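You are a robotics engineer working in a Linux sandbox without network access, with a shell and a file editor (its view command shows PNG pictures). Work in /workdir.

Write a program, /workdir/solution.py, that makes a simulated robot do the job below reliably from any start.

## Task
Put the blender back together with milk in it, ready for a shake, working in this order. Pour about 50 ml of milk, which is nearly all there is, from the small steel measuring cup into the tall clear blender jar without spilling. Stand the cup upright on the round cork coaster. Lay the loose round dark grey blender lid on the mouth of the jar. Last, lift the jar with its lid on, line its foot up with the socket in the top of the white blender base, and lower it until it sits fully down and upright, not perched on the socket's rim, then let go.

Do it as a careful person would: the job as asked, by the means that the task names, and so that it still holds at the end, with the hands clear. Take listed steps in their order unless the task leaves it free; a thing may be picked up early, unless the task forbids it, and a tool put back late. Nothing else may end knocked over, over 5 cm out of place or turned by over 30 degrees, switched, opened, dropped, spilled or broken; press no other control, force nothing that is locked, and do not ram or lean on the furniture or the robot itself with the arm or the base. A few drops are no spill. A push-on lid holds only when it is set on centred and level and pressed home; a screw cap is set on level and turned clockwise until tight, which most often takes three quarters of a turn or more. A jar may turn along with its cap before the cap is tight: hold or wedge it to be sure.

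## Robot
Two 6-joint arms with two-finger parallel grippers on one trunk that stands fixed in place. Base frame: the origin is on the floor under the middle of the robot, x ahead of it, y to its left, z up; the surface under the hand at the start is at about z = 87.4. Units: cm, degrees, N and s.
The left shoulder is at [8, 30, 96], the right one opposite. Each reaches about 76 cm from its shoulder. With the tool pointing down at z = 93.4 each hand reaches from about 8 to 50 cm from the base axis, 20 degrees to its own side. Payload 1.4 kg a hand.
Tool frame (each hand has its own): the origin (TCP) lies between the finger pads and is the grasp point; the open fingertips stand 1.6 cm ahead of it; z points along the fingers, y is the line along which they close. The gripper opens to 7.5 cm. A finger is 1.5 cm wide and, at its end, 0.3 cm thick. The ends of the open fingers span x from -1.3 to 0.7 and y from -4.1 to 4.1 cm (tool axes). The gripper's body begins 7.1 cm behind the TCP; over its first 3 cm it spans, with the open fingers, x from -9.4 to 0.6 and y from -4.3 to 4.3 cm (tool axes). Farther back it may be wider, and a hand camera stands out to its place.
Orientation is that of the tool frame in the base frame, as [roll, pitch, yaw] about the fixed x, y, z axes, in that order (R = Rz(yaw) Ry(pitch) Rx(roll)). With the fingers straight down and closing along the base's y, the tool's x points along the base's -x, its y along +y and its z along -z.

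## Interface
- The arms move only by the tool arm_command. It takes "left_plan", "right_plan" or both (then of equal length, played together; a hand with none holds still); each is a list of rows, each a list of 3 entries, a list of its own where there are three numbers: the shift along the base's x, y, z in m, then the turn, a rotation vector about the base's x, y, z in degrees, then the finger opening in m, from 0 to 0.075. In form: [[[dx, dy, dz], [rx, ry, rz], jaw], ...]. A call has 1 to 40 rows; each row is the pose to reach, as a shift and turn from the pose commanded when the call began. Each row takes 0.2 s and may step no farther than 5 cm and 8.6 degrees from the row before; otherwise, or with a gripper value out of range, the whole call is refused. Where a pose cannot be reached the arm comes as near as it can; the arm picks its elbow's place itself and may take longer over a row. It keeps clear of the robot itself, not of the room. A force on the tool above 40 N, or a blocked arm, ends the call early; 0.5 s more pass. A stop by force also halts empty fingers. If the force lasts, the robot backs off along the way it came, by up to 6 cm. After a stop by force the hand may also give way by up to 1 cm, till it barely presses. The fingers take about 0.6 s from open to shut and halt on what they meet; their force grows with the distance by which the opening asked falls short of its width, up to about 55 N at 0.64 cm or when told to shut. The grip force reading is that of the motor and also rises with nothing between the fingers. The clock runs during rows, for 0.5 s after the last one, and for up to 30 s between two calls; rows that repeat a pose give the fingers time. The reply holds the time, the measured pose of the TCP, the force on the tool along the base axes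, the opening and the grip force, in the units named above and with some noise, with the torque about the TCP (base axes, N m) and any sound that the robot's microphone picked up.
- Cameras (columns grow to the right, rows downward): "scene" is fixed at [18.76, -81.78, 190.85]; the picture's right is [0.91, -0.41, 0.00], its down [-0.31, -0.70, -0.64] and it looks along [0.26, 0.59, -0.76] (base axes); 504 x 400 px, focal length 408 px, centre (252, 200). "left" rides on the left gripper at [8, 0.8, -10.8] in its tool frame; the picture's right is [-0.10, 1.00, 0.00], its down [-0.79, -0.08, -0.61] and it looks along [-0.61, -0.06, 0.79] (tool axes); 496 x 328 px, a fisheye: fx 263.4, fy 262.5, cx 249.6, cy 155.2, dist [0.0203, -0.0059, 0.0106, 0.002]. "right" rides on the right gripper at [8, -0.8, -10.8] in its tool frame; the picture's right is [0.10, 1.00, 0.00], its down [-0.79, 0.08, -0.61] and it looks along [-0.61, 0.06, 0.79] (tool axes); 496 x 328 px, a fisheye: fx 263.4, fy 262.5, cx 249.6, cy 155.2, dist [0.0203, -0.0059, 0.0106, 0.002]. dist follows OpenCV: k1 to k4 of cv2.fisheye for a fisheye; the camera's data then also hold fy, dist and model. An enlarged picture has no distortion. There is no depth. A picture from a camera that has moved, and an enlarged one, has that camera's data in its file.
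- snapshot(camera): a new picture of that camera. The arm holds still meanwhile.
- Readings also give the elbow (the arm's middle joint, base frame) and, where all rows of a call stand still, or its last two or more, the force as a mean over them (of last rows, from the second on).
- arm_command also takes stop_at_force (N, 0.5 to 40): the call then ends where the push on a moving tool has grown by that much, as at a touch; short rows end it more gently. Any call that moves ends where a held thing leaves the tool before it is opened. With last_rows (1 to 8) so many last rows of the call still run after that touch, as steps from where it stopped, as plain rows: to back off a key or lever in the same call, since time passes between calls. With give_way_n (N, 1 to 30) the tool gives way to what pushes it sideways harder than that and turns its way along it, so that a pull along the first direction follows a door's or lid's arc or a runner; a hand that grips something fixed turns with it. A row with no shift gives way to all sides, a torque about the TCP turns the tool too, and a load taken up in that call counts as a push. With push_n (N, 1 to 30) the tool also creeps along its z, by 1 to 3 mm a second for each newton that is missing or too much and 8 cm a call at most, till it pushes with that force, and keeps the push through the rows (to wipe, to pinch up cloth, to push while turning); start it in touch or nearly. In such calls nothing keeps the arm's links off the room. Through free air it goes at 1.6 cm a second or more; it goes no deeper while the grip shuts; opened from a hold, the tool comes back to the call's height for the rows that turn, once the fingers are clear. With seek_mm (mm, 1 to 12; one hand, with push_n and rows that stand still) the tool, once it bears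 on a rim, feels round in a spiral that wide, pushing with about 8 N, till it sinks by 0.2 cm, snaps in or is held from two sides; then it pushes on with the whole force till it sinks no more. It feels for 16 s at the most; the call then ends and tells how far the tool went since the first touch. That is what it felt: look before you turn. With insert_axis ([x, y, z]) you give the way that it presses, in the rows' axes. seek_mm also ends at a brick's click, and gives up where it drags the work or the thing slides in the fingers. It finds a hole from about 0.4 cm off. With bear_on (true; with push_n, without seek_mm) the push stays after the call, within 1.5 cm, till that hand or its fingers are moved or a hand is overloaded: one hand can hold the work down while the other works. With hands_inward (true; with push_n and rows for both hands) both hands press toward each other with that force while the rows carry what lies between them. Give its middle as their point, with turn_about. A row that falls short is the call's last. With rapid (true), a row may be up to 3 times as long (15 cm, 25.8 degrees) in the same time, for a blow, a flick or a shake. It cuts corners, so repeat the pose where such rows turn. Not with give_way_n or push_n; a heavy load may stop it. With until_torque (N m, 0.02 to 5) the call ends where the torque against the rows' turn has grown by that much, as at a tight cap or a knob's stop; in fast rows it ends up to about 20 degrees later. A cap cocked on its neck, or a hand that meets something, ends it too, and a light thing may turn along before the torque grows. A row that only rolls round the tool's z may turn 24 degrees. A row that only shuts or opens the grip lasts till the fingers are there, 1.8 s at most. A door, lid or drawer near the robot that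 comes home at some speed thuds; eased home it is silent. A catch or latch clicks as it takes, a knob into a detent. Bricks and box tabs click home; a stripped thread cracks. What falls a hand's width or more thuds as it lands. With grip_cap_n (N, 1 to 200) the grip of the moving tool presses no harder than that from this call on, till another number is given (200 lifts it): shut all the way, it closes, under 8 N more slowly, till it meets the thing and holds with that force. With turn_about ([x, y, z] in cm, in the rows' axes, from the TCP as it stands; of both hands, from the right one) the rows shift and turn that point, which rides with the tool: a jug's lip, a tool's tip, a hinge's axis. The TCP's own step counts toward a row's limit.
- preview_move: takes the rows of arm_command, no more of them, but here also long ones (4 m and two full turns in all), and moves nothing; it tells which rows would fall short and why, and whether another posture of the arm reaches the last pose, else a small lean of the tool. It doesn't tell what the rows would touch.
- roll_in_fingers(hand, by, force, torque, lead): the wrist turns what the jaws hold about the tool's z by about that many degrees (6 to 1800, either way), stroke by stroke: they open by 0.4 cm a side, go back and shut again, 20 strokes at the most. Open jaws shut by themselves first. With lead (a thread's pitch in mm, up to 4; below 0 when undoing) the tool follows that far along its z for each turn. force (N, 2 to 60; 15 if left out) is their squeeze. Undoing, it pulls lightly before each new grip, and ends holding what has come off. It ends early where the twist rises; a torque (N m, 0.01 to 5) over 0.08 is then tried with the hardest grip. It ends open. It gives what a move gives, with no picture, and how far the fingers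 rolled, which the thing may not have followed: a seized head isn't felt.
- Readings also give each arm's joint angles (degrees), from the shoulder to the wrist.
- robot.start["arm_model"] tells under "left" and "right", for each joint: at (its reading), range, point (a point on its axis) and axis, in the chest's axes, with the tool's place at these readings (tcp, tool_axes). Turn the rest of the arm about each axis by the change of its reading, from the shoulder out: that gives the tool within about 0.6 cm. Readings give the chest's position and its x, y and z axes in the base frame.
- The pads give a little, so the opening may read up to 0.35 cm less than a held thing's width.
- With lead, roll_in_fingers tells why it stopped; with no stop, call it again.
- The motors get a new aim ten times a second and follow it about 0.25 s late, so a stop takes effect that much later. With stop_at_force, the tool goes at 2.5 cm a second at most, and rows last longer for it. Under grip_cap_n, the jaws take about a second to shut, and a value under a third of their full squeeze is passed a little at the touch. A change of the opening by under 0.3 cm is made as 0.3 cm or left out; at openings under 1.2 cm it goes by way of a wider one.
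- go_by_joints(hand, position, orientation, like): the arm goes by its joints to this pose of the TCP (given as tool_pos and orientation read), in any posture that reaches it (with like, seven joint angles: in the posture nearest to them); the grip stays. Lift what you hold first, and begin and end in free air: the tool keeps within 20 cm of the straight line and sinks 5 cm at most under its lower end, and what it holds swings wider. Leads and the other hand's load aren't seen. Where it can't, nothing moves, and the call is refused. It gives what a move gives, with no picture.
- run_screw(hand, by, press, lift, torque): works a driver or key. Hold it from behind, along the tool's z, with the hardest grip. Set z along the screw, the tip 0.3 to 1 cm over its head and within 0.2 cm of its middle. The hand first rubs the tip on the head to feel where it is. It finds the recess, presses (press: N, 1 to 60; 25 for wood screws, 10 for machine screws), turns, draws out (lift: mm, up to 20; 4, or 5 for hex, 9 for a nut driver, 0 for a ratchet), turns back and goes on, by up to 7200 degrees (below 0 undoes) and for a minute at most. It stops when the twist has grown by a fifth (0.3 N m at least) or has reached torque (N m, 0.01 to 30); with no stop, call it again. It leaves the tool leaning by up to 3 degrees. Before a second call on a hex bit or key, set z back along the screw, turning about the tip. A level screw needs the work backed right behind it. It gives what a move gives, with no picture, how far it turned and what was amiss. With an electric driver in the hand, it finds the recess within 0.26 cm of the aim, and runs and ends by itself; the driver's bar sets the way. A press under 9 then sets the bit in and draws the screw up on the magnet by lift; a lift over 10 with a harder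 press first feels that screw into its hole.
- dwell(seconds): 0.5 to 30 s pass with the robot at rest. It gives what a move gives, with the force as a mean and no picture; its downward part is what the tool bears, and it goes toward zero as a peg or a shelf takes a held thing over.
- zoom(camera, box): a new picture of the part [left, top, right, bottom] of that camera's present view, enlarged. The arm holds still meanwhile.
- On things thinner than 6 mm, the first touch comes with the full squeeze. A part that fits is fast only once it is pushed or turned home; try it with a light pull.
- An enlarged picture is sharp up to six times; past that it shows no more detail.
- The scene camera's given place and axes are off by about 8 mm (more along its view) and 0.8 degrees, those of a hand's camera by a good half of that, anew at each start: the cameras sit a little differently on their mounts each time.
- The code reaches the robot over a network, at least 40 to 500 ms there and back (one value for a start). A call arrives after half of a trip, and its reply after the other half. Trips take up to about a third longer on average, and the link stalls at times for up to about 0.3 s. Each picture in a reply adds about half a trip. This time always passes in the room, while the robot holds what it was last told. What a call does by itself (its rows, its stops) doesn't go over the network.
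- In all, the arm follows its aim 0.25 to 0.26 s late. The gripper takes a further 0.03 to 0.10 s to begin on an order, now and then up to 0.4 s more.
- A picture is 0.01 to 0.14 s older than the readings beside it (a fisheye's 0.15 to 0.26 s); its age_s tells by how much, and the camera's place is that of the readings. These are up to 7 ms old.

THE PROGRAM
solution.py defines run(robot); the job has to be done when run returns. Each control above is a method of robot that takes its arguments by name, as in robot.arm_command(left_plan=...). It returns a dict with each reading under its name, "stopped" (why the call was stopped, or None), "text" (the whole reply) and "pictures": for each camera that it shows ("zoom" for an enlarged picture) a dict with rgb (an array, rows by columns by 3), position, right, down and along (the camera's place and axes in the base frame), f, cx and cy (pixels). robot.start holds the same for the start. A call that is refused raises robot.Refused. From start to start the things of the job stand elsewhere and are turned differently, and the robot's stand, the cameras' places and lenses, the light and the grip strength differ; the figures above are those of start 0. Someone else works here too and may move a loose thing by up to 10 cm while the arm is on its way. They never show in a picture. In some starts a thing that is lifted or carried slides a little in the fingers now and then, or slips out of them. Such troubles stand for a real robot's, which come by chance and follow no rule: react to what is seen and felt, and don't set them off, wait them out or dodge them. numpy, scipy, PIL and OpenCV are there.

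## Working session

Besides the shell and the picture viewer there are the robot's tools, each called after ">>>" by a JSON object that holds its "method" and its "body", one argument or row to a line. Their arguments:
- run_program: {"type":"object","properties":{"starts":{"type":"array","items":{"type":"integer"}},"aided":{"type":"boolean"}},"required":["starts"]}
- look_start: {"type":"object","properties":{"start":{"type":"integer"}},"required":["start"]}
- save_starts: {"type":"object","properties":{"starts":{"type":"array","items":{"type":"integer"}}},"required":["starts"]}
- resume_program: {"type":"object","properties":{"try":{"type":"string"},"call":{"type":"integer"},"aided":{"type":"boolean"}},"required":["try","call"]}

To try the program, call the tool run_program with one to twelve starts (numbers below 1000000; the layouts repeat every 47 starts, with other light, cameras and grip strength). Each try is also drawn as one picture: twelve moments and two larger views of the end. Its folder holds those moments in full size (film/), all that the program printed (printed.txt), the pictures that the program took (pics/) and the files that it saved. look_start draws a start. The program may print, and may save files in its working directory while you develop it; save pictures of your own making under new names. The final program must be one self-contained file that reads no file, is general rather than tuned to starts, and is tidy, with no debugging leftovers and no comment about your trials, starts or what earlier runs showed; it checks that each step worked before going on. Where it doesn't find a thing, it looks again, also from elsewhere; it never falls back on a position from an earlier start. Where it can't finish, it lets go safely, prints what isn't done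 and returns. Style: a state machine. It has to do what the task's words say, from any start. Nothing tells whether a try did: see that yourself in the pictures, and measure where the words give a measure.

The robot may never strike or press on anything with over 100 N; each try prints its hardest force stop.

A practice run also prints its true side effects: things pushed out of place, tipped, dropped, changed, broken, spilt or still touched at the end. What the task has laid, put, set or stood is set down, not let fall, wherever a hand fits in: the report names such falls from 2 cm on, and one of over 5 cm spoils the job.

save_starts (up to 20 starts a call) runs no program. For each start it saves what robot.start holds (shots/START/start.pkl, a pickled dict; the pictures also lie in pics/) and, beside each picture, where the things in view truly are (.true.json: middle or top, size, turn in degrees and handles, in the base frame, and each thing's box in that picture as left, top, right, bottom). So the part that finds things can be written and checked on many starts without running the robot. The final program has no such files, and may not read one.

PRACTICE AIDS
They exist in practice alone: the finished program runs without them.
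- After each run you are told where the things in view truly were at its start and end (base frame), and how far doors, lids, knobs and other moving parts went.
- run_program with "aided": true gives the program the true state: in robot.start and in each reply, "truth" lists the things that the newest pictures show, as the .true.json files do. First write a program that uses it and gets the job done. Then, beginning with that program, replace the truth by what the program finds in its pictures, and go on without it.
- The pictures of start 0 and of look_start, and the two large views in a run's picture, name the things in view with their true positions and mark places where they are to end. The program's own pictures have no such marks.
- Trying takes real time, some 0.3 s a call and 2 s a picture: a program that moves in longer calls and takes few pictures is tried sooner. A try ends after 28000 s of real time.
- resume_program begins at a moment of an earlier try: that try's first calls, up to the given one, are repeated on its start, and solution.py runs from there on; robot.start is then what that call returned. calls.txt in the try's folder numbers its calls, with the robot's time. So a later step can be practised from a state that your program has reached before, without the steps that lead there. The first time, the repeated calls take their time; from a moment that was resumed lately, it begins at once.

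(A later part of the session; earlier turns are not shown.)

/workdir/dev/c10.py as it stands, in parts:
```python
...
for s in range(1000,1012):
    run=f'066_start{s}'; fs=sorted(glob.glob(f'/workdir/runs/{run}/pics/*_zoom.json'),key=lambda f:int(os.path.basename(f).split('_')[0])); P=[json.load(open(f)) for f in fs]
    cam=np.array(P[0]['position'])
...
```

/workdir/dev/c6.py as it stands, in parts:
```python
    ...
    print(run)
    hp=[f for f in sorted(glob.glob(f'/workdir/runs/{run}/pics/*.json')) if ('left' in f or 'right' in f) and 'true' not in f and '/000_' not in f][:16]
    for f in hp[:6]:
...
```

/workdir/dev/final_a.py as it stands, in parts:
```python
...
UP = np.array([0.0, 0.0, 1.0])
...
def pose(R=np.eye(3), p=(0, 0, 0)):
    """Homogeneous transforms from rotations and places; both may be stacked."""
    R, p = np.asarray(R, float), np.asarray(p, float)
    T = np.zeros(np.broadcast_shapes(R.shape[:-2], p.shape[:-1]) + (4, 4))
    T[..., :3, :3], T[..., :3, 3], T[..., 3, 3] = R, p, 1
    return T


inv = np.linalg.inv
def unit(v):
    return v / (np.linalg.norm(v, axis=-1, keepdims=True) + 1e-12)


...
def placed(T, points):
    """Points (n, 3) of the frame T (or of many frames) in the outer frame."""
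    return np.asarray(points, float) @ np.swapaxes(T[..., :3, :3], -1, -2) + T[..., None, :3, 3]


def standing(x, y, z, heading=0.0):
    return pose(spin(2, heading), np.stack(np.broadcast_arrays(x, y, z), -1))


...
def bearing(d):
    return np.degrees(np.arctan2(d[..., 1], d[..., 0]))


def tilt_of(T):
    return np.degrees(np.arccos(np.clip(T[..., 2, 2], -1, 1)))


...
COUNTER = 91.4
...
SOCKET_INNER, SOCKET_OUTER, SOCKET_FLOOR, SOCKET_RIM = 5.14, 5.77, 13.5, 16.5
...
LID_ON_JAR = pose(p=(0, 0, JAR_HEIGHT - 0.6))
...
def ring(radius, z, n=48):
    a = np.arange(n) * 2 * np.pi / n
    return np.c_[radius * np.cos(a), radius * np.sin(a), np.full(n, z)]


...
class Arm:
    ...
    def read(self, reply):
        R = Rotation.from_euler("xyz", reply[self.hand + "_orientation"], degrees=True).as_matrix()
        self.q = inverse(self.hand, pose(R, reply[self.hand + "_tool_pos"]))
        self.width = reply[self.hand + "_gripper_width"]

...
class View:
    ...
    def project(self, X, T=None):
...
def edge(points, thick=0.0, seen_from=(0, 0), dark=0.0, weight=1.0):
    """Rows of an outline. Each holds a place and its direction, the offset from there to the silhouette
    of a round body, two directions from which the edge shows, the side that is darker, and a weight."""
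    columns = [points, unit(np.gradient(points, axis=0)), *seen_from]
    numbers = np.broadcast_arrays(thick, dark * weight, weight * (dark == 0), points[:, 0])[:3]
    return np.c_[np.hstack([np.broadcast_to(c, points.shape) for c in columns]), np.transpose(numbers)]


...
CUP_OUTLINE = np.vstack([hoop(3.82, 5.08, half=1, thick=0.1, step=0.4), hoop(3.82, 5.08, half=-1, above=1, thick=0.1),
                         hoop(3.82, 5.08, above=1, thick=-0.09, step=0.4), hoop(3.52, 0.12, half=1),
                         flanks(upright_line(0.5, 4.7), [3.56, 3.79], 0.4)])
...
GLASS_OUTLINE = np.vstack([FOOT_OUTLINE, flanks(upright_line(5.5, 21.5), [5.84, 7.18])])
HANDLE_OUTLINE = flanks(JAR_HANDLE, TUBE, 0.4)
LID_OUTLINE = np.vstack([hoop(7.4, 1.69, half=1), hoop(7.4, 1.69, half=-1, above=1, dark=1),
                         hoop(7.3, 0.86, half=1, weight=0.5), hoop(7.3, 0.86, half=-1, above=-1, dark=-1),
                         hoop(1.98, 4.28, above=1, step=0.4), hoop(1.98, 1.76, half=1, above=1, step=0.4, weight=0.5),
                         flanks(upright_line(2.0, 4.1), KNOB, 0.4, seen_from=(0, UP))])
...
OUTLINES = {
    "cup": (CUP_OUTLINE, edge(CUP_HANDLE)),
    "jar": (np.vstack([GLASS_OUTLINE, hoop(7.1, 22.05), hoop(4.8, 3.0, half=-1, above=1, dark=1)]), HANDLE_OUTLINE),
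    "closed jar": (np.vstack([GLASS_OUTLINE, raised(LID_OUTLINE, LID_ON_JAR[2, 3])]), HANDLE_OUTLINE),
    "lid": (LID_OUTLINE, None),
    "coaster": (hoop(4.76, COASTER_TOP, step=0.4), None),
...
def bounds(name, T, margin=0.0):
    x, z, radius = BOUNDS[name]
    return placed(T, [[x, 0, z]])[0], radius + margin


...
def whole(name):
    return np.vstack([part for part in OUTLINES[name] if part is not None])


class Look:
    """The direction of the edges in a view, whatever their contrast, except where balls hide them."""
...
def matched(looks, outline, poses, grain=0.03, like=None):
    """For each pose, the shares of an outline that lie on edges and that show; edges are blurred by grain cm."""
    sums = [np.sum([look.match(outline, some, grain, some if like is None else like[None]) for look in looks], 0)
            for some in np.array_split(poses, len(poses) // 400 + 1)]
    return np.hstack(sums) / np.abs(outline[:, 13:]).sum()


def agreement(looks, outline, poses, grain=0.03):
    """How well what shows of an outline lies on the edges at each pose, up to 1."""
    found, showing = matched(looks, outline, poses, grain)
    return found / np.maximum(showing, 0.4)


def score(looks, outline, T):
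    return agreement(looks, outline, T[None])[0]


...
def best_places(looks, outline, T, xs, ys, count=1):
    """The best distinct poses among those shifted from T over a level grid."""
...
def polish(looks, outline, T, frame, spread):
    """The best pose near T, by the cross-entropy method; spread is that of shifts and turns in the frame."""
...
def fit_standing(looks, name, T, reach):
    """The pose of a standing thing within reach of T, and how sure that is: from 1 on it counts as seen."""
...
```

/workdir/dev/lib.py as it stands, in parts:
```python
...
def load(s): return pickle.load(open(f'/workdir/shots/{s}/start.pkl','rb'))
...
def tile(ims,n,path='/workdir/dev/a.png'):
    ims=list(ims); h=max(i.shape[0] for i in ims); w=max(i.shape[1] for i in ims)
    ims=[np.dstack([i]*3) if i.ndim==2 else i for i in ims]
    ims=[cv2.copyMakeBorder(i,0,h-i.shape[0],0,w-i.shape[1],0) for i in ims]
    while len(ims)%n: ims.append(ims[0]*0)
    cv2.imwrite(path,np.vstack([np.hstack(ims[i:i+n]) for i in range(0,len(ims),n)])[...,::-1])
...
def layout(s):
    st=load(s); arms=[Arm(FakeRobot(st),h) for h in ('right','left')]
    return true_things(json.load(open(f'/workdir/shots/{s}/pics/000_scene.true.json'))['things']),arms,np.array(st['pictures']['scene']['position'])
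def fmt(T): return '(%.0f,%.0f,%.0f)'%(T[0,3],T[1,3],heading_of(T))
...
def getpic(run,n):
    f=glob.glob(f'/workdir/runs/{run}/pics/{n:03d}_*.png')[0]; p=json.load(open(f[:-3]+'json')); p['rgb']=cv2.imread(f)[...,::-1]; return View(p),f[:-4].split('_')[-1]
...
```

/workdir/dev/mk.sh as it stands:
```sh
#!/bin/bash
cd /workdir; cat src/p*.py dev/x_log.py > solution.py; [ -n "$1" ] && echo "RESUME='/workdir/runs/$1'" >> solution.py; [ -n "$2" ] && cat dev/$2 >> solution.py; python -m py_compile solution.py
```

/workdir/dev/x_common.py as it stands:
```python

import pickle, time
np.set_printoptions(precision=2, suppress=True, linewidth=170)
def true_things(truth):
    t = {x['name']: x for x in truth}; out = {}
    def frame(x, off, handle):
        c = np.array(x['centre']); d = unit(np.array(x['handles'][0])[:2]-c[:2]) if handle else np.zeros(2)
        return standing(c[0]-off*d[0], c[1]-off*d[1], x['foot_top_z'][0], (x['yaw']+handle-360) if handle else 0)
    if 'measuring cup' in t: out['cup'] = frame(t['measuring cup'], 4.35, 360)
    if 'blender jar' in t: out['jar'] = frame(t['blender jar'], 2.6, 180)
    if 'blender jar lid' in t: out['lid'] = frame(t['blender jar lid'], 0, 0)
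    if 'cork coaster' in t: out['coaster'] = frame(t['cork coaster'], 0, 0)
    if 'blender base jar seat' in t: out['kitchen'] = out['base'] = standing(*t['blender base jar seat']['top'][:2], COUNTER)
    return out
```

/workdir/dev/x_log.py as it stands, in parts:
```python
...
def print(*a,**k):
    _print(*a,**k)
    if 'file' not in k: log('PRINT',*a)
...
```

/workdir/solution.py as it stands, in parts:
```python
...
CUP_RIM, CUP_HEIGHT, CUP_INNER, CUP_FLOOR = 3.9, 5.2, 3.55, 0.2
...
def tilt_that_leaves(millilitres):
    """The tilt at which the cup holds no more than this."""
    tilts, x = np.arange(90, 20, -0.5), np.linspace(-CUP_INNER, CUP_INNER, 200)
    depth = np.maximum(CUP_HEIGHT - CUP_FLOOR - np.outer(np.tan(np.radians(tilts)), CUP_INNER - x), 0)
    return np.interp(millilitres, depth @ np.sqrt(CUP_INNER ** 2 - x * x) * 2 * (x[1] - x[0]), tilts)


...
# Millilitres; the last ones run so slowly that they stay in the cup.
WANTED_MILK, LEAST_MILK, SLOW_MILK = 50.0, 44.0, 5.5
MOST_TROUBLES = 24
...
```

```bash
cd /workdir; cat > dev/lid1.py <<'E'
exec(open('/workdir/dev/lib.py').read())
from multiprocessing import Pool
JARO=np.vstack([GLASS_OUTLINE,HANDLE_OUTLINE])
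def fit(run,n,z0,box):
    v,_=getpic(run,n); L=[Look(v)]
    T=best_places(L,OUTLINES['closed jar'][0][::2],standing(0,0,z0),np.arange(*box[0],0.3),np.arange(*box[1],0.3))[0]
    T,s=fit_standing(L,'closed jar',T,0.6)
    T=polish(L,whole('closed jar'),T,T,[0.4,0.4,0.5,1,1,2])
    J=polish(L,JARO,T,T,[0.1,0.1,0.05,0.3,0.3,0.5])
    G=T@LID_ON_JAR
    out=[]
    for sp in (1,2,4):
        D=polish(L,LID_OUTLINE,G,G,sp*np.array([0.1,0.1,0.05,1,1,0]))
        out.append((inv(G)@D,score(L,LID_OUTLINE,D),D))
    return T,s,out,score(L,LID_OUTLINE,G)
def job(s):
    run=f'066_start{s}'; n=int(sorted(glob.glob(f'/workdir/runs/{run}/pics/*_zoom.png'))[-1].split('/')[-1][:3])
    v,_=getpic(run,n)
    z={}
    T,sc,out,s0=fit(run,n,load_z(s),((68,86),(-42,-5)))
    return f'{s} {T[:3,3]} tilt {tilt_of(T):.1f} sure {sc:.2f} s0 {s0:.2f} | '+' | '.join(f'{r[:3,3]} rel {r[:2,2]*57.3} abs {D[:2,2]*57.3} {q:.2f}' for r,q,D in out[1:2])
def load_z(s): return COUNTER+SOCKET_FLOOR
if __name__=='__main__':
    print(COUNTER,SOCKET_FLOOR)
    with Pool(4) as p:
        for l in p.map(job,range(1000,1012)): print(l)
E
nproc; time python3 dev/lid1.py
```

```text
2
91.4 13.5
1000 [ 75.59 -16.9  104.74] tilt 0.5 sure 1.71 s0 0.77 | [-0.01  0.01  0.01] rel [ 0.33 -0.09] abs [-0.43  0.75] 0.78
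1001 [ 75.74 -27.4  104.67] tilt 0.9 sure 1.17 s0 0.49 | [ 0.08  0.17 -0.05] rel [-0.74 -3.01] abs [-1.03  3.27] 0.64
1002 [ 76.81 -17.51 104.54] tilt 0.5 sure 1.60 s0 0.78 | [ 0.02 -0.03 -0.01] rel [ 0.07 -0.02] abs [-0.49  0.15] 0.79
1003 [ 77.67 -16.84 104.64] tilt 0.2 sure 1.74 s0 0.77 | [ 0.01  0.01 -0.  ] rel [-0.19 -0.05] abs [-0.04 -0.2 ] 0.78
1004 [ 75.31 -17.58 104.98] tilt 1.0 sure 1.13 s0 0.45 | [-0.   -0.04  0.02] rel [ 0.47 -0.75] abs [0.08 0.16] 0.45
1005 [ 76.22 -27.84 104.77] tilt 0.4 sure 1.71 s0 0.79 | [ 0.03 -0.03  0.02] rel [-0.36  0.03] abs [0.23 0.67] 0.80
1006 [ 77.81 -16.4  105.29] tilt 1.0 sure 1.32 s0 0.56 | [-0.03 -0.03  0.  ] rel [ 0.7 -0.2] abs [-1.38  0.  ] 0.62
1007 [ 79.34 -27.96 106.07] tilt 0.8 sure 1.09 s0 0.62 | [-0.09  0.06  0.06] rel [0.6  0.88] abs [-1.41 -0.95] 0.71
1008 [ 74.01 -16.64 104.6 ] tilt 0.4 sure 1.56 s0 0.66 | [ 0.04  0.02 -0.01] rel [-0.2  -0.09] abs [ 0.02 -0.15] 0.68
1009 [ 75.58 -22.58 104.72] tilt 0.2 sure 1.45 s0 0.59 | [ 0.06  0.07 -0.01] rel [-0.5  -0.16] abs [0.22 0.71] 0.61
1010 [ 72.72 -19.41 104.41] tilt 2.1 sure 1.15 s0 0.72 | [-0.09 -0.02 -0.02] rel [0.15 0.41] abs [1.41 1.26] 0.73
1011 [ 77.54 -31.68 104.67] tilt 0.7 sure 1.64 s0 0.80 | [ 0.    0.02 -0.01] rel [-0.28 -0.22] abs [-0.61  0.44] 0.81
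real	0m25.859s
user	0m48.726s
sys	0m1.263s
```

```bash
cd /workdir; python3 - <<'E'
exec(open('/workdir/dev/lib.py').read())
ims=[getpic('066_start1001',n)[0].rgb for n in (345,346,351,352,362,363,364,365,367)]
print([i.shape for i in ims])
tile(ims,3,'/workdir/dev/lz2.png')
E
```

```text
[(400, 504, 3), (328, 496, 3), (400, 504, 3), (328, 496, 3), (400, 504, 3), (328, 496, 3), (400, 504, 3), (400, 504, 3), (400, 504, 3)]
```

View /workdir/dev/lz2.png

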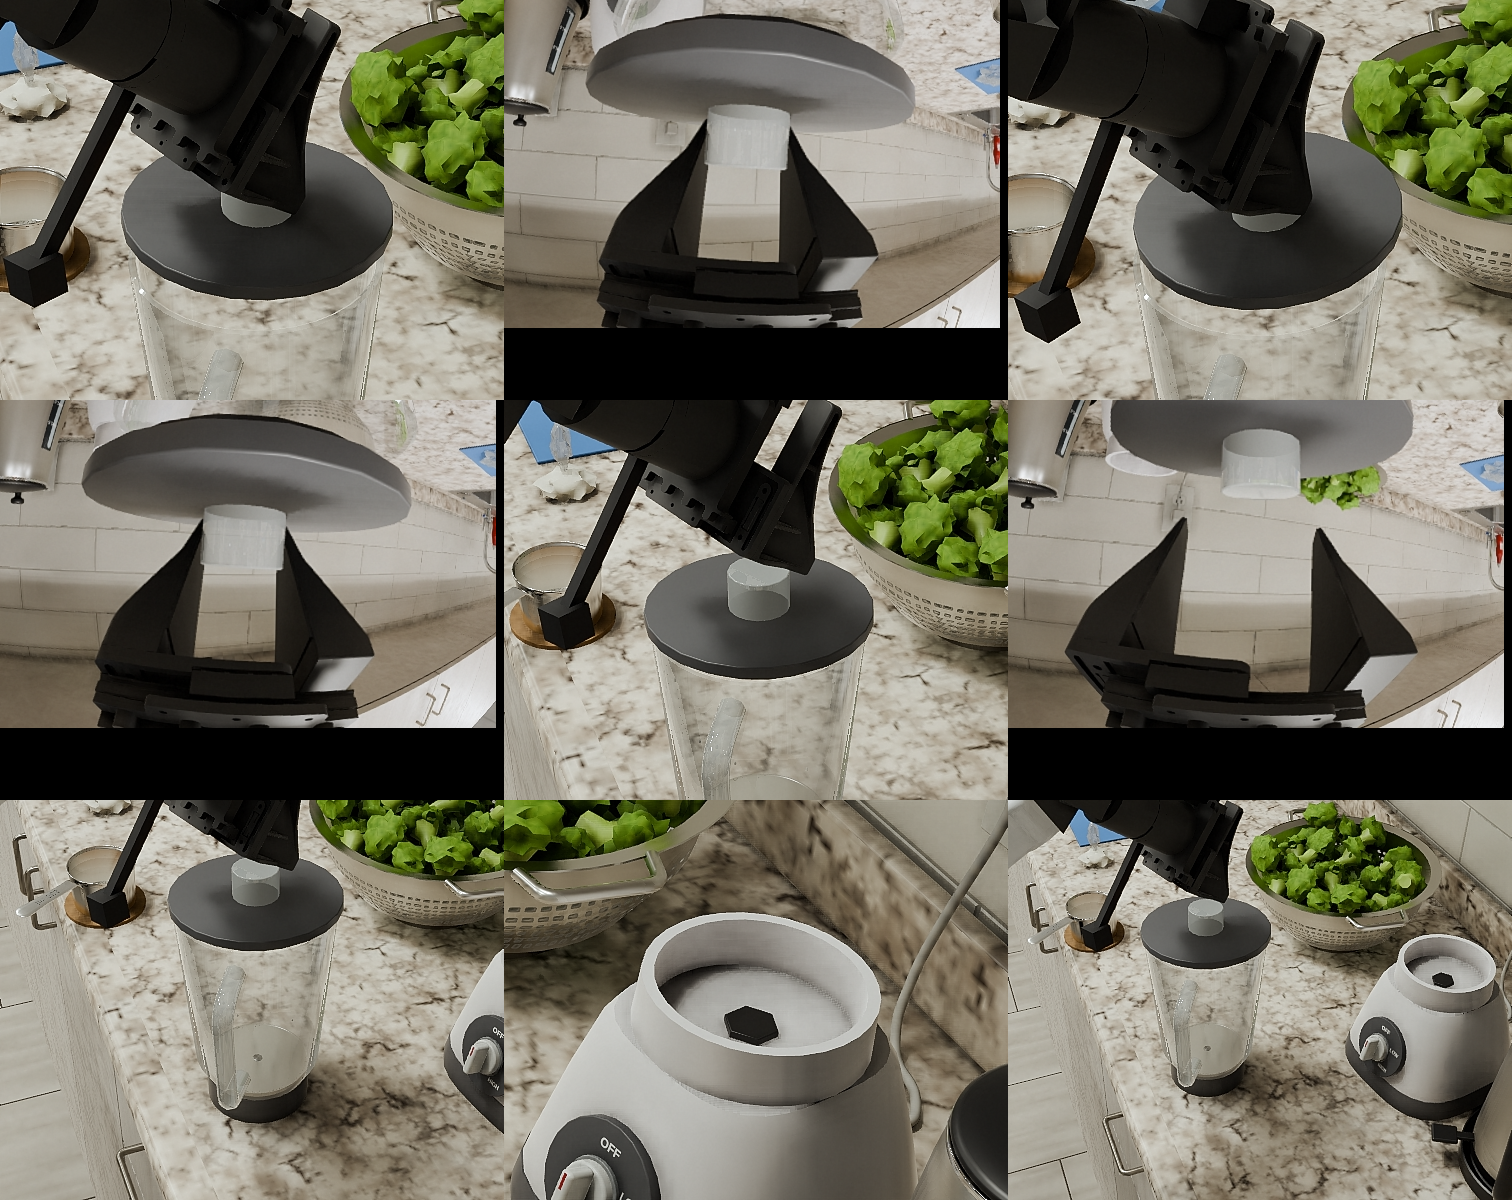

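```bash
cd /workdir; cat > dev/lid2.py <<'E'
exec(open('/workdir/dev/lib.py').read())
from multiprocessing import Pool
run='066_start1001'
JARO=np.vstack([GLASS_OUTLINE,HANDLE_OUTLINE])
v,_=getpic(run,364); L=[Look(v)]
T=best_places(L,OUTLINES['closed jar'][0][::2],standing(0,0,COUNTER),np.arange(35,70,0.3),np.arange(-40,10,0.3))[0]
T,s=fit_standing(L,'closed jar',T,0.6)
T=polish(L,whole('closed jar'),T,T,[0.4,0.4,0.5,1,1,2]); print(T[:3,3],T[:2,2]*57.3,s)
def job(n):
    v,_=getpic(run,n); L=[Look(v)]
    T1=T
    if n>385:
        z=np.arange(0,22,1.0)
        c=[best_places(L,OUTLINES['closed jar'][0][::3],standing(0,0,COUNTER+h),np.arange(40,80,0.5),np.arange(-40,10,0.5))[0] for h in z]
        c=np.array(c); T1=c[agreement(L,OUTLINES['closed jar'][0],c,0.15).argmax()]
        T1,_=fit_standing(L,'closed jar',T1,0.6)
        T1=polish(L,whole('closed jar'),T1,T1,[1,1,1,3,3,4])
    J=polish(L,JARO,T1,T1,[0.1,0.1,0.05,1,1,0.5])
    G=T1@LID_ON_JAR
    D=polish(L,LID_OUTLINE,G,G,2*np.array([0.1,0.1,0.05,1,1,0]))
    return f'{n} at {T1[:3,3]} jar {J[:2,2]*57.3} lid {D[:2,2]*57.3} shift {(D-G)[:3,3]} {score(L,LID_OUTLINE,D):.2f} {score(L,LID_OUTLINE,G):.2f}'
if __name__=='__main__':
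    with Pool(2) as p:
        for l in p.map(job,[361,362,364,367,372,383,389,394,405,415]): print(l)
E
time python3 dev/lid2.py
```

```text
[ 47.82 -19.07  90.99] [ 0.23 -0.12] 1.402996314852904
361 at [ 47.82 -19.07  90.99] jar [ 0.01 -0.34] lid [1.2  4.73] shift [ 0.01 -0.05 -0.01] 0.62 0.42
362 at [ 47.82 -19.07  90.99] jar [0.46 0.25] lid [1.42 4.66] shift [ 0.   -0.05 -0.02] 0.59 0.37
364 at [ 47.82 -19.07  90.99] jar [0.39 0.1 ] lid [1.18 4.78] shift [-0.01 -0.1   0.01] 0.63 0.43
367 at [ 47.82 -19.07  90.99] jar [ 0.63 -0.02] lid [1.06 4.45] shift [-0.01 -0.06 -0.01] 0.62 0.46
372 at [ 47.82 -19.07  90.99] jar [0.39 0.15] lid [1.27 4.62] shift [ 0.   -0.09 -0.  ] 0.70 0.45
383 at [ 47.82 -19.07  90.99] jar [0.7 1.8] lid [1.29 0.71] shift [0.14 0.11 0.06] 0.10 0.06
389 at [ 47.69 -19.71  93.01] jar [0.98 2.13] lid [0.67 3.91] shift [ 0.01 -0.09  0.07] 0.65 0.59
394 at [ 51.2  -20.64  96.64] jar [0.16 0.71] lid [0.89 3.85] shift [-0.07 -0.31 -0.02] 0.54 0.47
405 at [ 61.26 -25.61 106.86] jar [1.41 2.98] lid [1.31 3.77] shift [ 0.05 -0.1   0.02] 0.52 0.48
415 at [ 74.01 -26.38 109.07] jar [1.59 3.49] lid [1.5  3.31] shift [ 0.03 -0.05  0.04] 0.51 0.49
real	0m38.607s
user	1m8.585s
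sys	0m0.996s
```

```bash
cd /workdir; python3 - <<'E'
import glob,re
exec(open('/workdir/dev/lib.py').read())
rows=[]
for f in sorted(glob.glob('runs/*/printed.txt')):
    t=open(f).read(); sol=open(f.replace('printed.txt','solution.py')).read()
    m=re.search(r'WANTED_MILK.*= (.*)',sol)
    a=re.findall(r'About (\d+) of (\d+) ml',t)
    if a and m and m.group(1).startswith('50.0, 44.0, 5.5'):
        rows.append((int(a[0][1]),int(a[0][1])-int(a[0][0]),f.split('/')[1],'cup has sl' in t,len(a)))
from collections import defaultdict
d=defaultdict(list)
for r in rows: d[r[0]].append(f"{r[1]}{'*' if r[3] else ''}{'+' if r[4]>1 else ''}")
for k in sorted(d): print(k, 'tilt %.1f'%(tilt_that_leaves(k-55.5) if k-55.5>2 else 97), sorted(d[k],key=lambda s:int(s.strip('*+'))))
print(len(rows), CUP_INNER, CUP_FLOOR, CUP_HEIGHT)
E
```

```text
58 tilt 84.2 ['11*']
59 tilt 82.7 ['7']
60 tilt 81.4 ['9', '11']
61 tilt 80.2 ['6*']
62 tilt 79.1 ['0', '6*']
63 tilt 78.0 ['3', '4']
64 tilt 77.0 ['2', '3', '11', '12*', '13', '13', '14', '17']
65 tilt 76.0 ['2*', '3', '4', '10*', '11', '13', '13', '14', '14', '15', '15', '15', '15', '17']
66 tilt 75.0 ['9*', '10', '15', '15*', '15', '16*', '16', '17', '17', '18*', '19*', '37+']
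67 tilt 74.1 ['4*', '15', '15', '15', '15', '15*', '15', '15*', '16*', '16*', '16', '17', '17', '17', '17', '18*', '18', '19*', '19*']
68 tilt 73.2 ['15', '15', '15', '17']
69 tilt 72.4 ['18', '19*']
70 tilt 71.5 ['18']
76 tilt 67.0 ['25*']
70 3.55 0.2 5.2
```

```bash
cd /workdir; sed -n '/^def pouring/,/^def coaster_places/p' src/p65_plans.py; sed -n '/^def lid_places/,/^def seat_places/p' src/p65_plans.py;  sed -n '/^def dipping/,/^$/p' src/p65_plans.py; cat dev/ed.py; cat dev/mk.sh; cat dev/x_log.py | head -60
```

```text
def pouring(jar, grip, heading, tilt):
    """The pose of the cup as it pours toward a heading, with all of it above the jar's mouth."""
    R = spin(2, heading) @ spin(1, tilt) @ spin(2, -grip.lip)
    high = JAR_HEIGHT + np.maximum(1.8, 1.4 + CUP_HEIGHT * np.cos(np.radians(tilt)))
    lip = jar[:3, 3] + spin(2, heading) @ [-1.5, 0, 0] + np.multiply.outer(high, UP)
    return pose(R, lip - R @ spin(2, grip.lip) @ [CUP_RIM, 0, CUP_HEIGHT])


def pour_strain(arm, grip, things):
    """For each heading, the strain of pouring that way."""
    cups = np.array([pouring(things["jar"], grip, HEADINGS, tilt) for tilt in (0, 35, 70, MOST_TILT)])
    clear = room_gap(moved_balls(cups, SKIN["cup"]), without(things, "cup")).min(0) > 0.6
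    return np.where(clear, strain(arm, cups @ grip.T, grip.widths[1], without(things, "cup")), np.inf)


def pour_strain_at(arms, things, jars):
    """For each pose of the jar, the least strain of pouring into it with the cup held by its handle."""
    spots, index = np.unique(jars[:, :3, 3].round(2), axis=0, return_inverse=True)
    grips = [grip for grip in GRIPS["cup"] if grip.cost < 1]
    costs = [min(pour_strain(arm, grip, {**things, "jar": pose(p=spot)}).min() for arm in arms for grip in grips)
             for spot in spots]
    return np.array(costs)[index.ravel()]


def coaster_places(things):
def lid_places(jars):
    return turned((jars @ LID_ON_JAR)[..., None, :, :])


def lid_strain(arm, grip, things, jars):
    """For each pose of the jar and each heading, the strain of laying the lid on it."""
    places = lid_places(jars)
    chain = [places @ grip.T, places @ shifted(grip.T, grip.back), dipping(arm, places, 0, 0, 1.5) @ grip.T]
    return strain(arm, chain, grip.jaw, without(things, "lid", "jar"))


def lid_strain_at(arms, things, jars):
    """For each pose of the jar, the least strain of laying the lid on it, with that of fetching the lid."""
    spots, index = np.unique(jars[:, :3, 3].round(2), axis=0, return_inverse=True)
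    costs, others = [], without(things, "lid")
    for arm in arms:
        fetch = min(MOVE_COST, *(grip_strain(arm, grip, things["lid"][None], others)[0] for grip in GRIPS["lid"]))
        costs += [fetch + lid_strain(arm, grip, things, pose(p=spots)).min(-1) for grip in GRIPS["lid"][:2]]
    return np.min(costs, 0)[index.ravel()]


def seat_places(things):
def dipping(arm, seats, ahead, aside, height, dip=DIP):
    """The pose of a round thing with its edge dipped on the side of the arm, shifted from its seat."""
    away = spin(2, bearing(seats[..., :3, 3] - arm_root(arm.hand)))
    R = away @ spin(1, -dip) @ inv(away) @ seats[..., :3, :3]
    return pose(R, seats[..., :3, 3] + away @ [ahead, aside, height])

def edit(f,*pairs):
    p='/workdir/src/'+f if not f.startswith('/') else f; s=open(p).read()
    for a,b in pairs:
        if s.count(a)!=1: print('MISS',f,s.count(a),a[:70]); continue
        s=s.replace(a,b)
    open(p,'w').write(s)
def between(f,a,b,new):
    p='/workdir/src/'+f; s=open(p).read(); i=s.index(a); j=s.index(b,i) if b else len(s); open(p,'w').write(s[:i]+new+s[j:])
#!/bin/bash
cd /workdir; cat src/p*.py dev/x_log.py > solution.py; [ -n "$1" ] && echo "RESUME='/workdir/runs/$1'" >> solution.py; [ -n "$2" ] && cat dev/$2 >> solution.py; python -m py_compile solution.py

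import pickle, time, os
np.set_printoptions(precision=2, suppress=True, linewidth=170)
LOG=open('log.txt','w'); DUMP=[]; CLOCK=[0,0]; T0=time.time(); PICS=[0]
def log(*a): print('%4.0f #%d'%tuple(CLOCK),*a,file=LOG,flush=True)
_print=print
def print(*a,**k):
    _print(*a,**k)
    if 'file' not in k: log('PRINT',*a)
def fmt(T): return '(%.2f,%.2f,%.2f h%.1f t%.1f)'%(*T[:3,3],heading_of(T),tilt_of(T))
class Spy:
    def __init__(s, robot): s.r=robot; s.start=robot.start; s.Refused=robot.Refused; s.truth={x['name']:x for x in robot.start.get('truth',[])}
    def __getattr__(s, k):
        def f(**kw):
            r=getattr(s.r,k)(**kw); CLOCK[1]+=1; PICS[0]+=k in('zoom','snapshot')
            if 'time_s' in r: CLOCK[0]=r['time_s']; s.force={h:r.get(h+'_grip_force') for h in SIDE}
            if r.get('stopped'): log('STOPPED',k,r['stopped'])
            for line in r.get('text','').split('\n'):
                if 'sound' in line.lower() or 'hear' in line.lower(): log('SOUND',line[:200])
            for x in r.get('truth',[]): s.truth[x['name']]=x
            return r
        return f
NAMES={'jar':'blender jar','closed jar':'blender jar','cup':'measuring cup','lid':'blender jar lid','coaster':'cork coaster','base':'blender base jar seat'}
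def tru(name):
    x=JOB.robot.truth.get(NAMES[name])
    return '' if not x else 'TRUE %s y%s t%s z%s'%(x.get('centre',x.get('top')),x.get('yaw'),x.get('tilt'),x.get('foot_top_z',[0])[0])
def dump(kind,name,looks,T):
    views=[dict({k:v for k,v in l.view.__dict__.items() if k!='grey'},free=np.packbits(l.free>0)) for l in looks]
    pickle.dump(dict(kind=kind,name=name,views=views,T=T,truth=dict(JOB.robot.truth),things=dict(JOB.things),tool=[a.tool() for a in JOB.arms]),open('look%03d.pkl'%len(DUMP),'wb')); DUMP.append(kind); return 'L%d'%(len(DUMP)-1)
def each(looks,o,T): return np.array([score([l],o,T) for l in looks])
def wrap(cls,name,before=None,after=None):
    f=getattr(cls,name)
    def g(self,*a,**k):
        if before: before(self,*a,**k)
        r=f(self,*a,**k)
        if after: after(self,r,*a,**k)
        return r
    g.__name__=name; setattr(cls,name,g)
_fit=fit_standing
def fit_standing(looks,name,T,reach):
    F,sure=_fit(looks,name,T,reach)
    if reach!=0.5: log('fit',name,fmt(F),'d',(F-T)[:2,3],'sure %.2f'%sure,*[each(looks,o,F) for o in OUTLINES[name] if o is not None],tru(name),dump('fit',name,looks,F))
    return F,sure
_looks=Body.looks
def looks_(self,*a,**k):
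    self.last_looks=_looks(self,*a,**k); return self.last_looks
Body.looks=looks_
def b_held(self,*a): self.before=self.held_pose()
def a_held(self,r,*a):
    T=self.held_pose(); n=self.held.name; L=self.last_looks
    log('held',n,fmt(T),'d',(T-self.before)[:3,3],turn_between(self.before,T).round(1),each(L,whole(n),T),'w',self.held.arm.width,'F',self.robot.force[self.held.arm.hand],tru(n),dump('held',n,L,T))
wrap(Hands,'see_held',b_held,a_held)
def b_ref(self,n,**k): self.before=self.things[n]
for _k in('refine','see_askew'): wrap(Body,_k,b_ref,lambda s,r,n,_k=_k,**k: log(_k,n,bool(r),fmt(s.things[n]),'d',(s.things[n]-s.before)[:3,3],each(s.last_looks,OUTLINES[n][0],s.things[n]),tru(n),dump(_k,n,s.last_looks,s.things[n])))
_missing=missing
def missing(looks,n,T):
    r=_missing(looks,n,T)
    if r: log('missing?',n,matched(looks,OUTLINES[n][0],T[None],0.06)[:,0],tru(n),dump('missing',n,looks,T))
    return r
def gname(name,g):
```

```bash
cd /workdir; cat > dev/jarlev.py <<'E'
exec(open('/workdir/dev/lib.py').read())
from multiprocessing import Pool
def job(s):
    run=f'066_start{s}'; n=int(sorted(glob.glob(f'/workdir/runs/{run}/pics/*_zoom.png'))[-1].split('/')[-1][:3])
    v,_=getpic(run,n); L=[Look(v)]
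    T=best_places(L,OUTLINES['closed jar'][0][::2],standing(0,0,COUNTER+SOCKET_FLOOR),np.arange(68,86,0.3),np.arange(-42,-5,0.3))[0]
    T,_=fit_standing(L,'closed jar',T,0.6)
    T=polish(L,whole('closed jar'),T,T,[0.4,0.4,0.5,1,1,2])
    c=placed(T,[[0,0,4.0]])[0]; sight=unit(c-v.eye); r=unit(np.cross(sight,UP)); d=np.cross(sight,r)
    g=np.linspace(-7,7,400); X=c+g[None,:,None]*r+g[:340,None,None]*d+d*1.0
    im=cv2.remap(v.rgb,v.project(X).astype(np.float32),None,cv2.INTER_CUBIC)
    t=open(f'/workdir/runs/{run}/printed.txt').read().split('About ')[1].split(' ml')[0]
    cv2.putText(im,f'{s} {t}',(4,18),0,0.6,(255,0,0),2)
    return im
if __name__=='__main__':
    with Pool(2) as p: tile(p.map(job,range(1000,1012)),4,'/workdir/dev/lz3.png')
E
python3 dev/jarlev.py
```

```text
(no output)
```

View /workdir/dev/lz3.png

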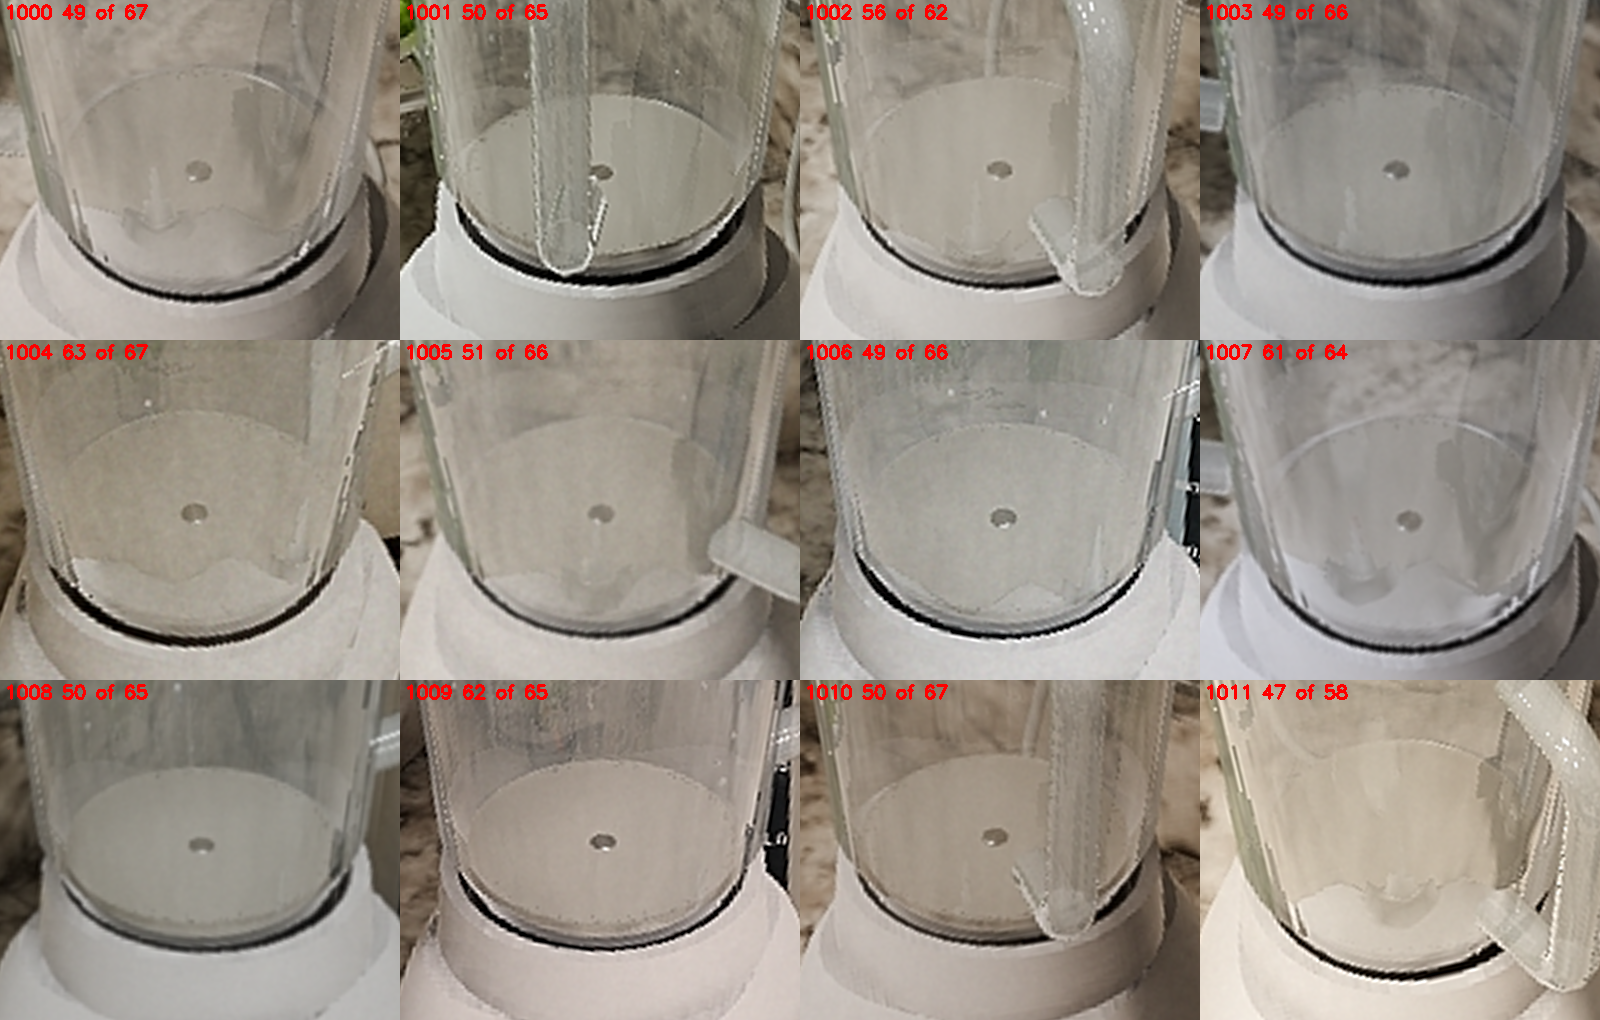

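```bash
cd /workdir; cat runs/066_start1011/printed.txt; cat > dev/cuppics.py <<'E'
exec(open('/workdir/dev/lib.py').read())
def handzooms(run):
    fs=sorted(glob.glob(f'/workdir/runs/{run}/pics/*.json')); P=[(int(f.split('/')[-1][:3]),f.split('_')[-1][:-5],json.load(open(f))) for f in fs]
    sc=np.array(P[0][2]['position']) if P[0][1]!='zoom' and False else None
    eye=[p for n,k,p in P if k=='zoom'][0]['position']
    return [n for n,k,p in P if k=='zoom' and p['position']!=eye]
if __name__=='__main__':
    ims=[]
    for s in (1011,1000,1009):
        run=f'066_start{s}'; hz=handzooms(run); print(s,hz)
        for n in (hz[0]-2,hz[0],hz[1]):
            im=getpic(run,n)[0].rgb.copy(); cv2.putText(im,f'{s} {n}',(4,18),0,0.6,(255,0,0),2); ims.append(im)
    tile(ims,3,'/workdir/dev/lz4.png')
E
python3 dev/cuppics.py
```

```text
calibrate: the jar has moved
stand_cup: the cup has slid in the fingers
About 47 of 58 ml are in the jar.
seat_jar: the closed jar has slid in the fingers
take_jar: the closed jar is not where the hand went for it
The blender is ready.
1011 [120, 220, 459, 462, 470, 473, 539, 542, 555, 574]
1000 [109, 235, 415, 418, 425, 448]
1009 [113, 238, 421, 424, 431, 446]
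```

View /workdir/dev/lz4.png

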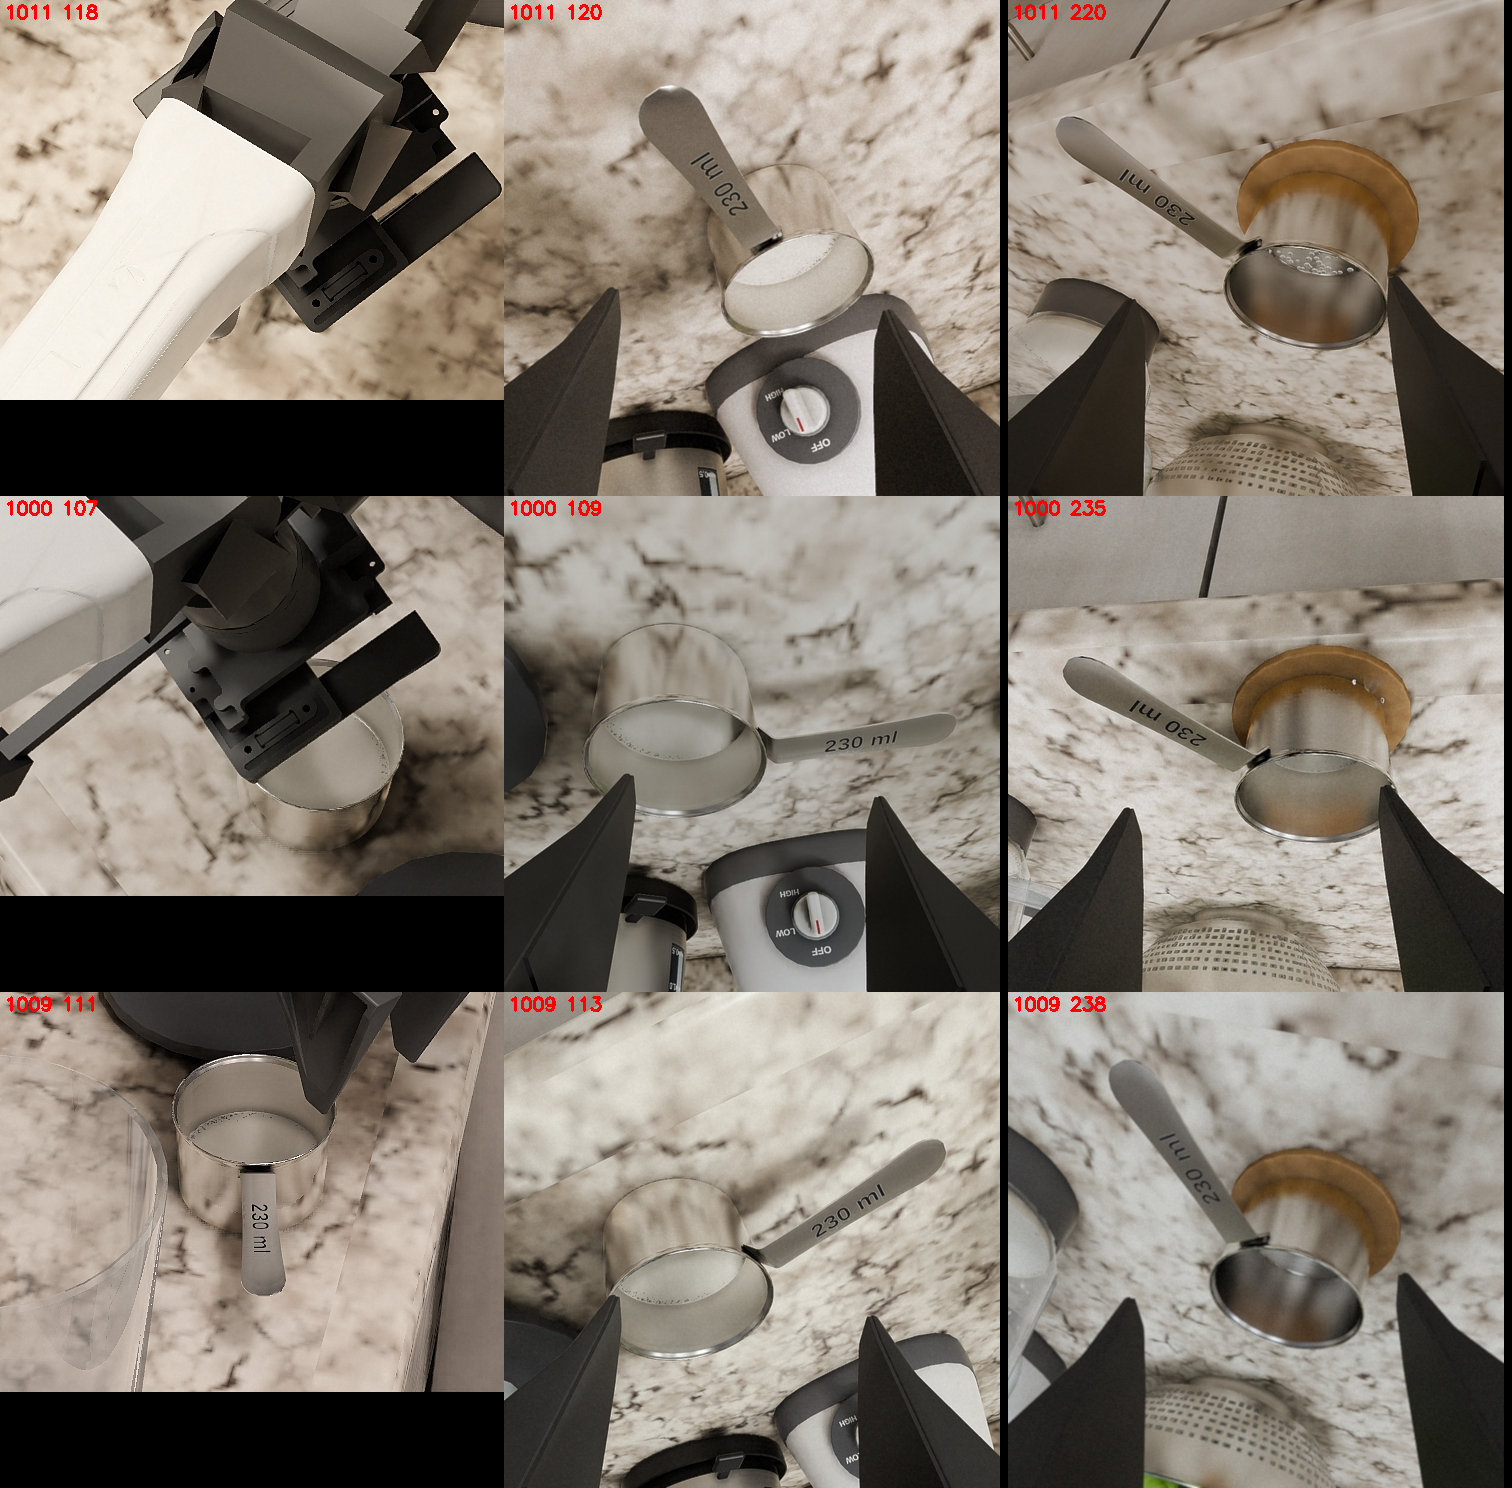

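```bash
cd /workdir; cat > dev/fill.py <<'E'
exec(open('/workdir/dev/cuppics.py').read().split("if __name__")[0])
from multiprocessing import Pool
import re
def fitcup(v,hand):
    L=[Look(v)]
    c=v.eye+ (d:=v.T[:3,:3]@np.r_[(v.size/2-v.centre)/v.focal,1])*(COUNTER+3-v.eye[2])/d[2]
    T=standing(c[0],c[1],COUNTER)
    st=np.arange(-9,9,0.2)
    best=None
    for C in best_places(L,CUP_OUTLINE,T,st,st,3):
        C,s=fit_standing(L,'cup',C,0.5)
        fr=pose(v.T[:3,:3],bounds('cup',C)[0])
        for _ in range(2): C=polish(L,whole('cup'),C,fr,[0.2,0.2,1.5,2.0,2.0,2.0] if hand else [0.1,0.1,1.5,0.6,0.6,0.6])
        s=score(L,whole('cup'),C)
        if best is None or s>best[0]: best=s,C
    return L,best[1],best[0]
def level(L,T):
    levels, arc = np.arange(CUP_FLOOR - 0.1, 3.2, 0.02), edge(ring(CUP_INNER, 0, 120)[32:89])
    e=(L[0].view.eye-T[:3,3])@T[:3,:3]
    poses=T@standing(0,0,levels,bearing(e)); sums=matched(L,arc,poses)[0]
    lv=np.average(levels,weights=np.exp((sums-sums.max())/0.02))
    return np.pi*CUP_INNER**2*(lv-CUP_FLOOR),sums.max()
def job(run):
    hz=handzooms(run); out=[]
    fs=sorted(glob.glob(f'/workdir/runs/{run}/pics/*_zoom.json')); P={int(f.split('/')[-1][:3]):json.load(open(f)) for f in fs}
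    fcup=P[hz[0]-2]
    near=[n for n,p in P.items() if n<hz[0]-2 and abs(p['f']/fcup['f']-1)<0.35 and abs((p['cx']-252)/p['f']-(fcup['cx']-252)/fcup['f'])<0.02 and abs((p['cy']-200)/p['f']-(fcup['cy']-200)/fcup['f'])<0.02][-2:]
    for n in near+[hz[0]-2,hz[0]]:
        v,_=getpic(run,n); L,T,s=fitcup(v,n==hz[0]); m,q=level(L,T); out.append(f'{n}: {m:.1f} q{q:.2f} s{s:.2f}')
    t=re.findall(r'About (\d+ of \d+)',open(f'/workdir/runs/{run}/printed.txt').read())
    return f'{run} {t} '+' | '.join(out)
if __name__=='__main__':
    with Pool(2) as p:
        for l in p.map(job,[f'066_start{s}' for s in range(1000,1012)]): print(l)
E
time python3 dev/fill.py
```

```text
multiprocessing.pool.RemoteTraceback: 
"""
Traceback (most recent call last):
  File "/workdir/dev/fill.py", line 26, in job
    fcup=P[hz[0]-2]
         ~^^^^^^^^^
KeyError: 111
"""

The above exception was the direct cause of the following exception:

Traceback (most recent call last):
  File "/workdir/dev/fill.py", line 34, in <module>
    for l in p.map(job,[f'066_start{s}' for s in range(1000,1012)]): print(l)
             ~~~~~^^^^^^^^^^^^^^^^^^^^^^^^^^^^^^^^^^^^^^^^^^^^^^^^^
KeyError: 111

real	1m9.211s
user	1m54.978s
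sys	0m0.612s
```

```bash
cd /workdir; python3 - <<'E'
s=open('dev/fill.py').read()
s=s.replace("fcup=P[hz[0]-2]","n0=max(n for n in P if n<hz[0]); fcup=P[n0]").replace("n<hz[0]-2 and","n<n0 and").replace("near+[hz[0]-2,hz[0]]","near[-1:]+[n0,hz[0]]")
s=s.replace("for l in p.map(job,","for l in p.imap(job,").replace("st=np.arange(-9,9,0.2)","st=np.arange(-9,9,0.3) if hand else np.arange(-6,6,0.3)")
open('dev/fill.py','w').write(s)
E
time python3 dev/fill.py
```

```text
066_start1000 ['49 of 67'] 103: 70.8 q0.70 s0.75 | 107: 62.9 q0.31 s0.39 | 109: 65.9 q0.55 s0.65
066_start1001 ['50 of 65'] 103: 68.5 q0.58 s0.70 | 107: 27.4 q0.19 s0.50 | 109: 69.0 q0.41 s0.73
066_start1002 ['56 of 62'] 106: 68.8 q0.62 s0.73 | 110: 55.3 q0.13 s0.28 | 112: 66.6 q0.54 s0.74
066_start1003 ['49 of 66'] 112: 67.9 q0.58 s0.73 | 117: 103.3 q0.14 s0.43 | 119: 67.6 q0.41 s0.65
066_start1004 ['63 of 67'] 105: 68.5 q0.54 s0.62 | 109: 62.1 q0.46 s0.64 | 111: 65.6 q0.41 s0.68
066_start1005 ['51 of 66'] 103: 66.9 q0.66 s0.68 | 107: 99.0 q0.15 s0.26 | 109: 65.3 q0.49 s0.74
066_start1006 ['49 of 66'] 106: 66.2 q0.51 s0.68 | 110: 65.3 q0.58 s0.63 | 112: 66.6 q0.50 s0.62
066_start1007 ['61 of 64'] 104: 68.0 q0.73 s0.71 | 108: 41.5 q0.27 s0.28 | 110: 67.3 q0.32 s0.65
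066_start1008 ['50 of 65'] 103: 65.3 q0.47 s0.62 | 107: 66.8 q0.40 s0.59 | 109: 67.1 q0.41 s0.60
066_start1009 ['62 of 65'] 107: 65.5 q0.56 s0.70 | 111: 69.3 q0.50 s0.62 | 113: 68.2 q0.48 s0.68
066_start1010 ['50 of 67'] 106: 56.8 q0.62 s0.71 | 110: 57.3 q0.45 s0.47 | 113: 66.1 q0.43 s0.69
066_start1011 ['47 of 58'] 114: 64.9 q0.73 s0.70 | 118: 79.7 q0.03 s0.29 | 120: 66.4 q0.35 s0.63
real	0m44.135s
user	1m25.183s
sys	0m0.460s
```

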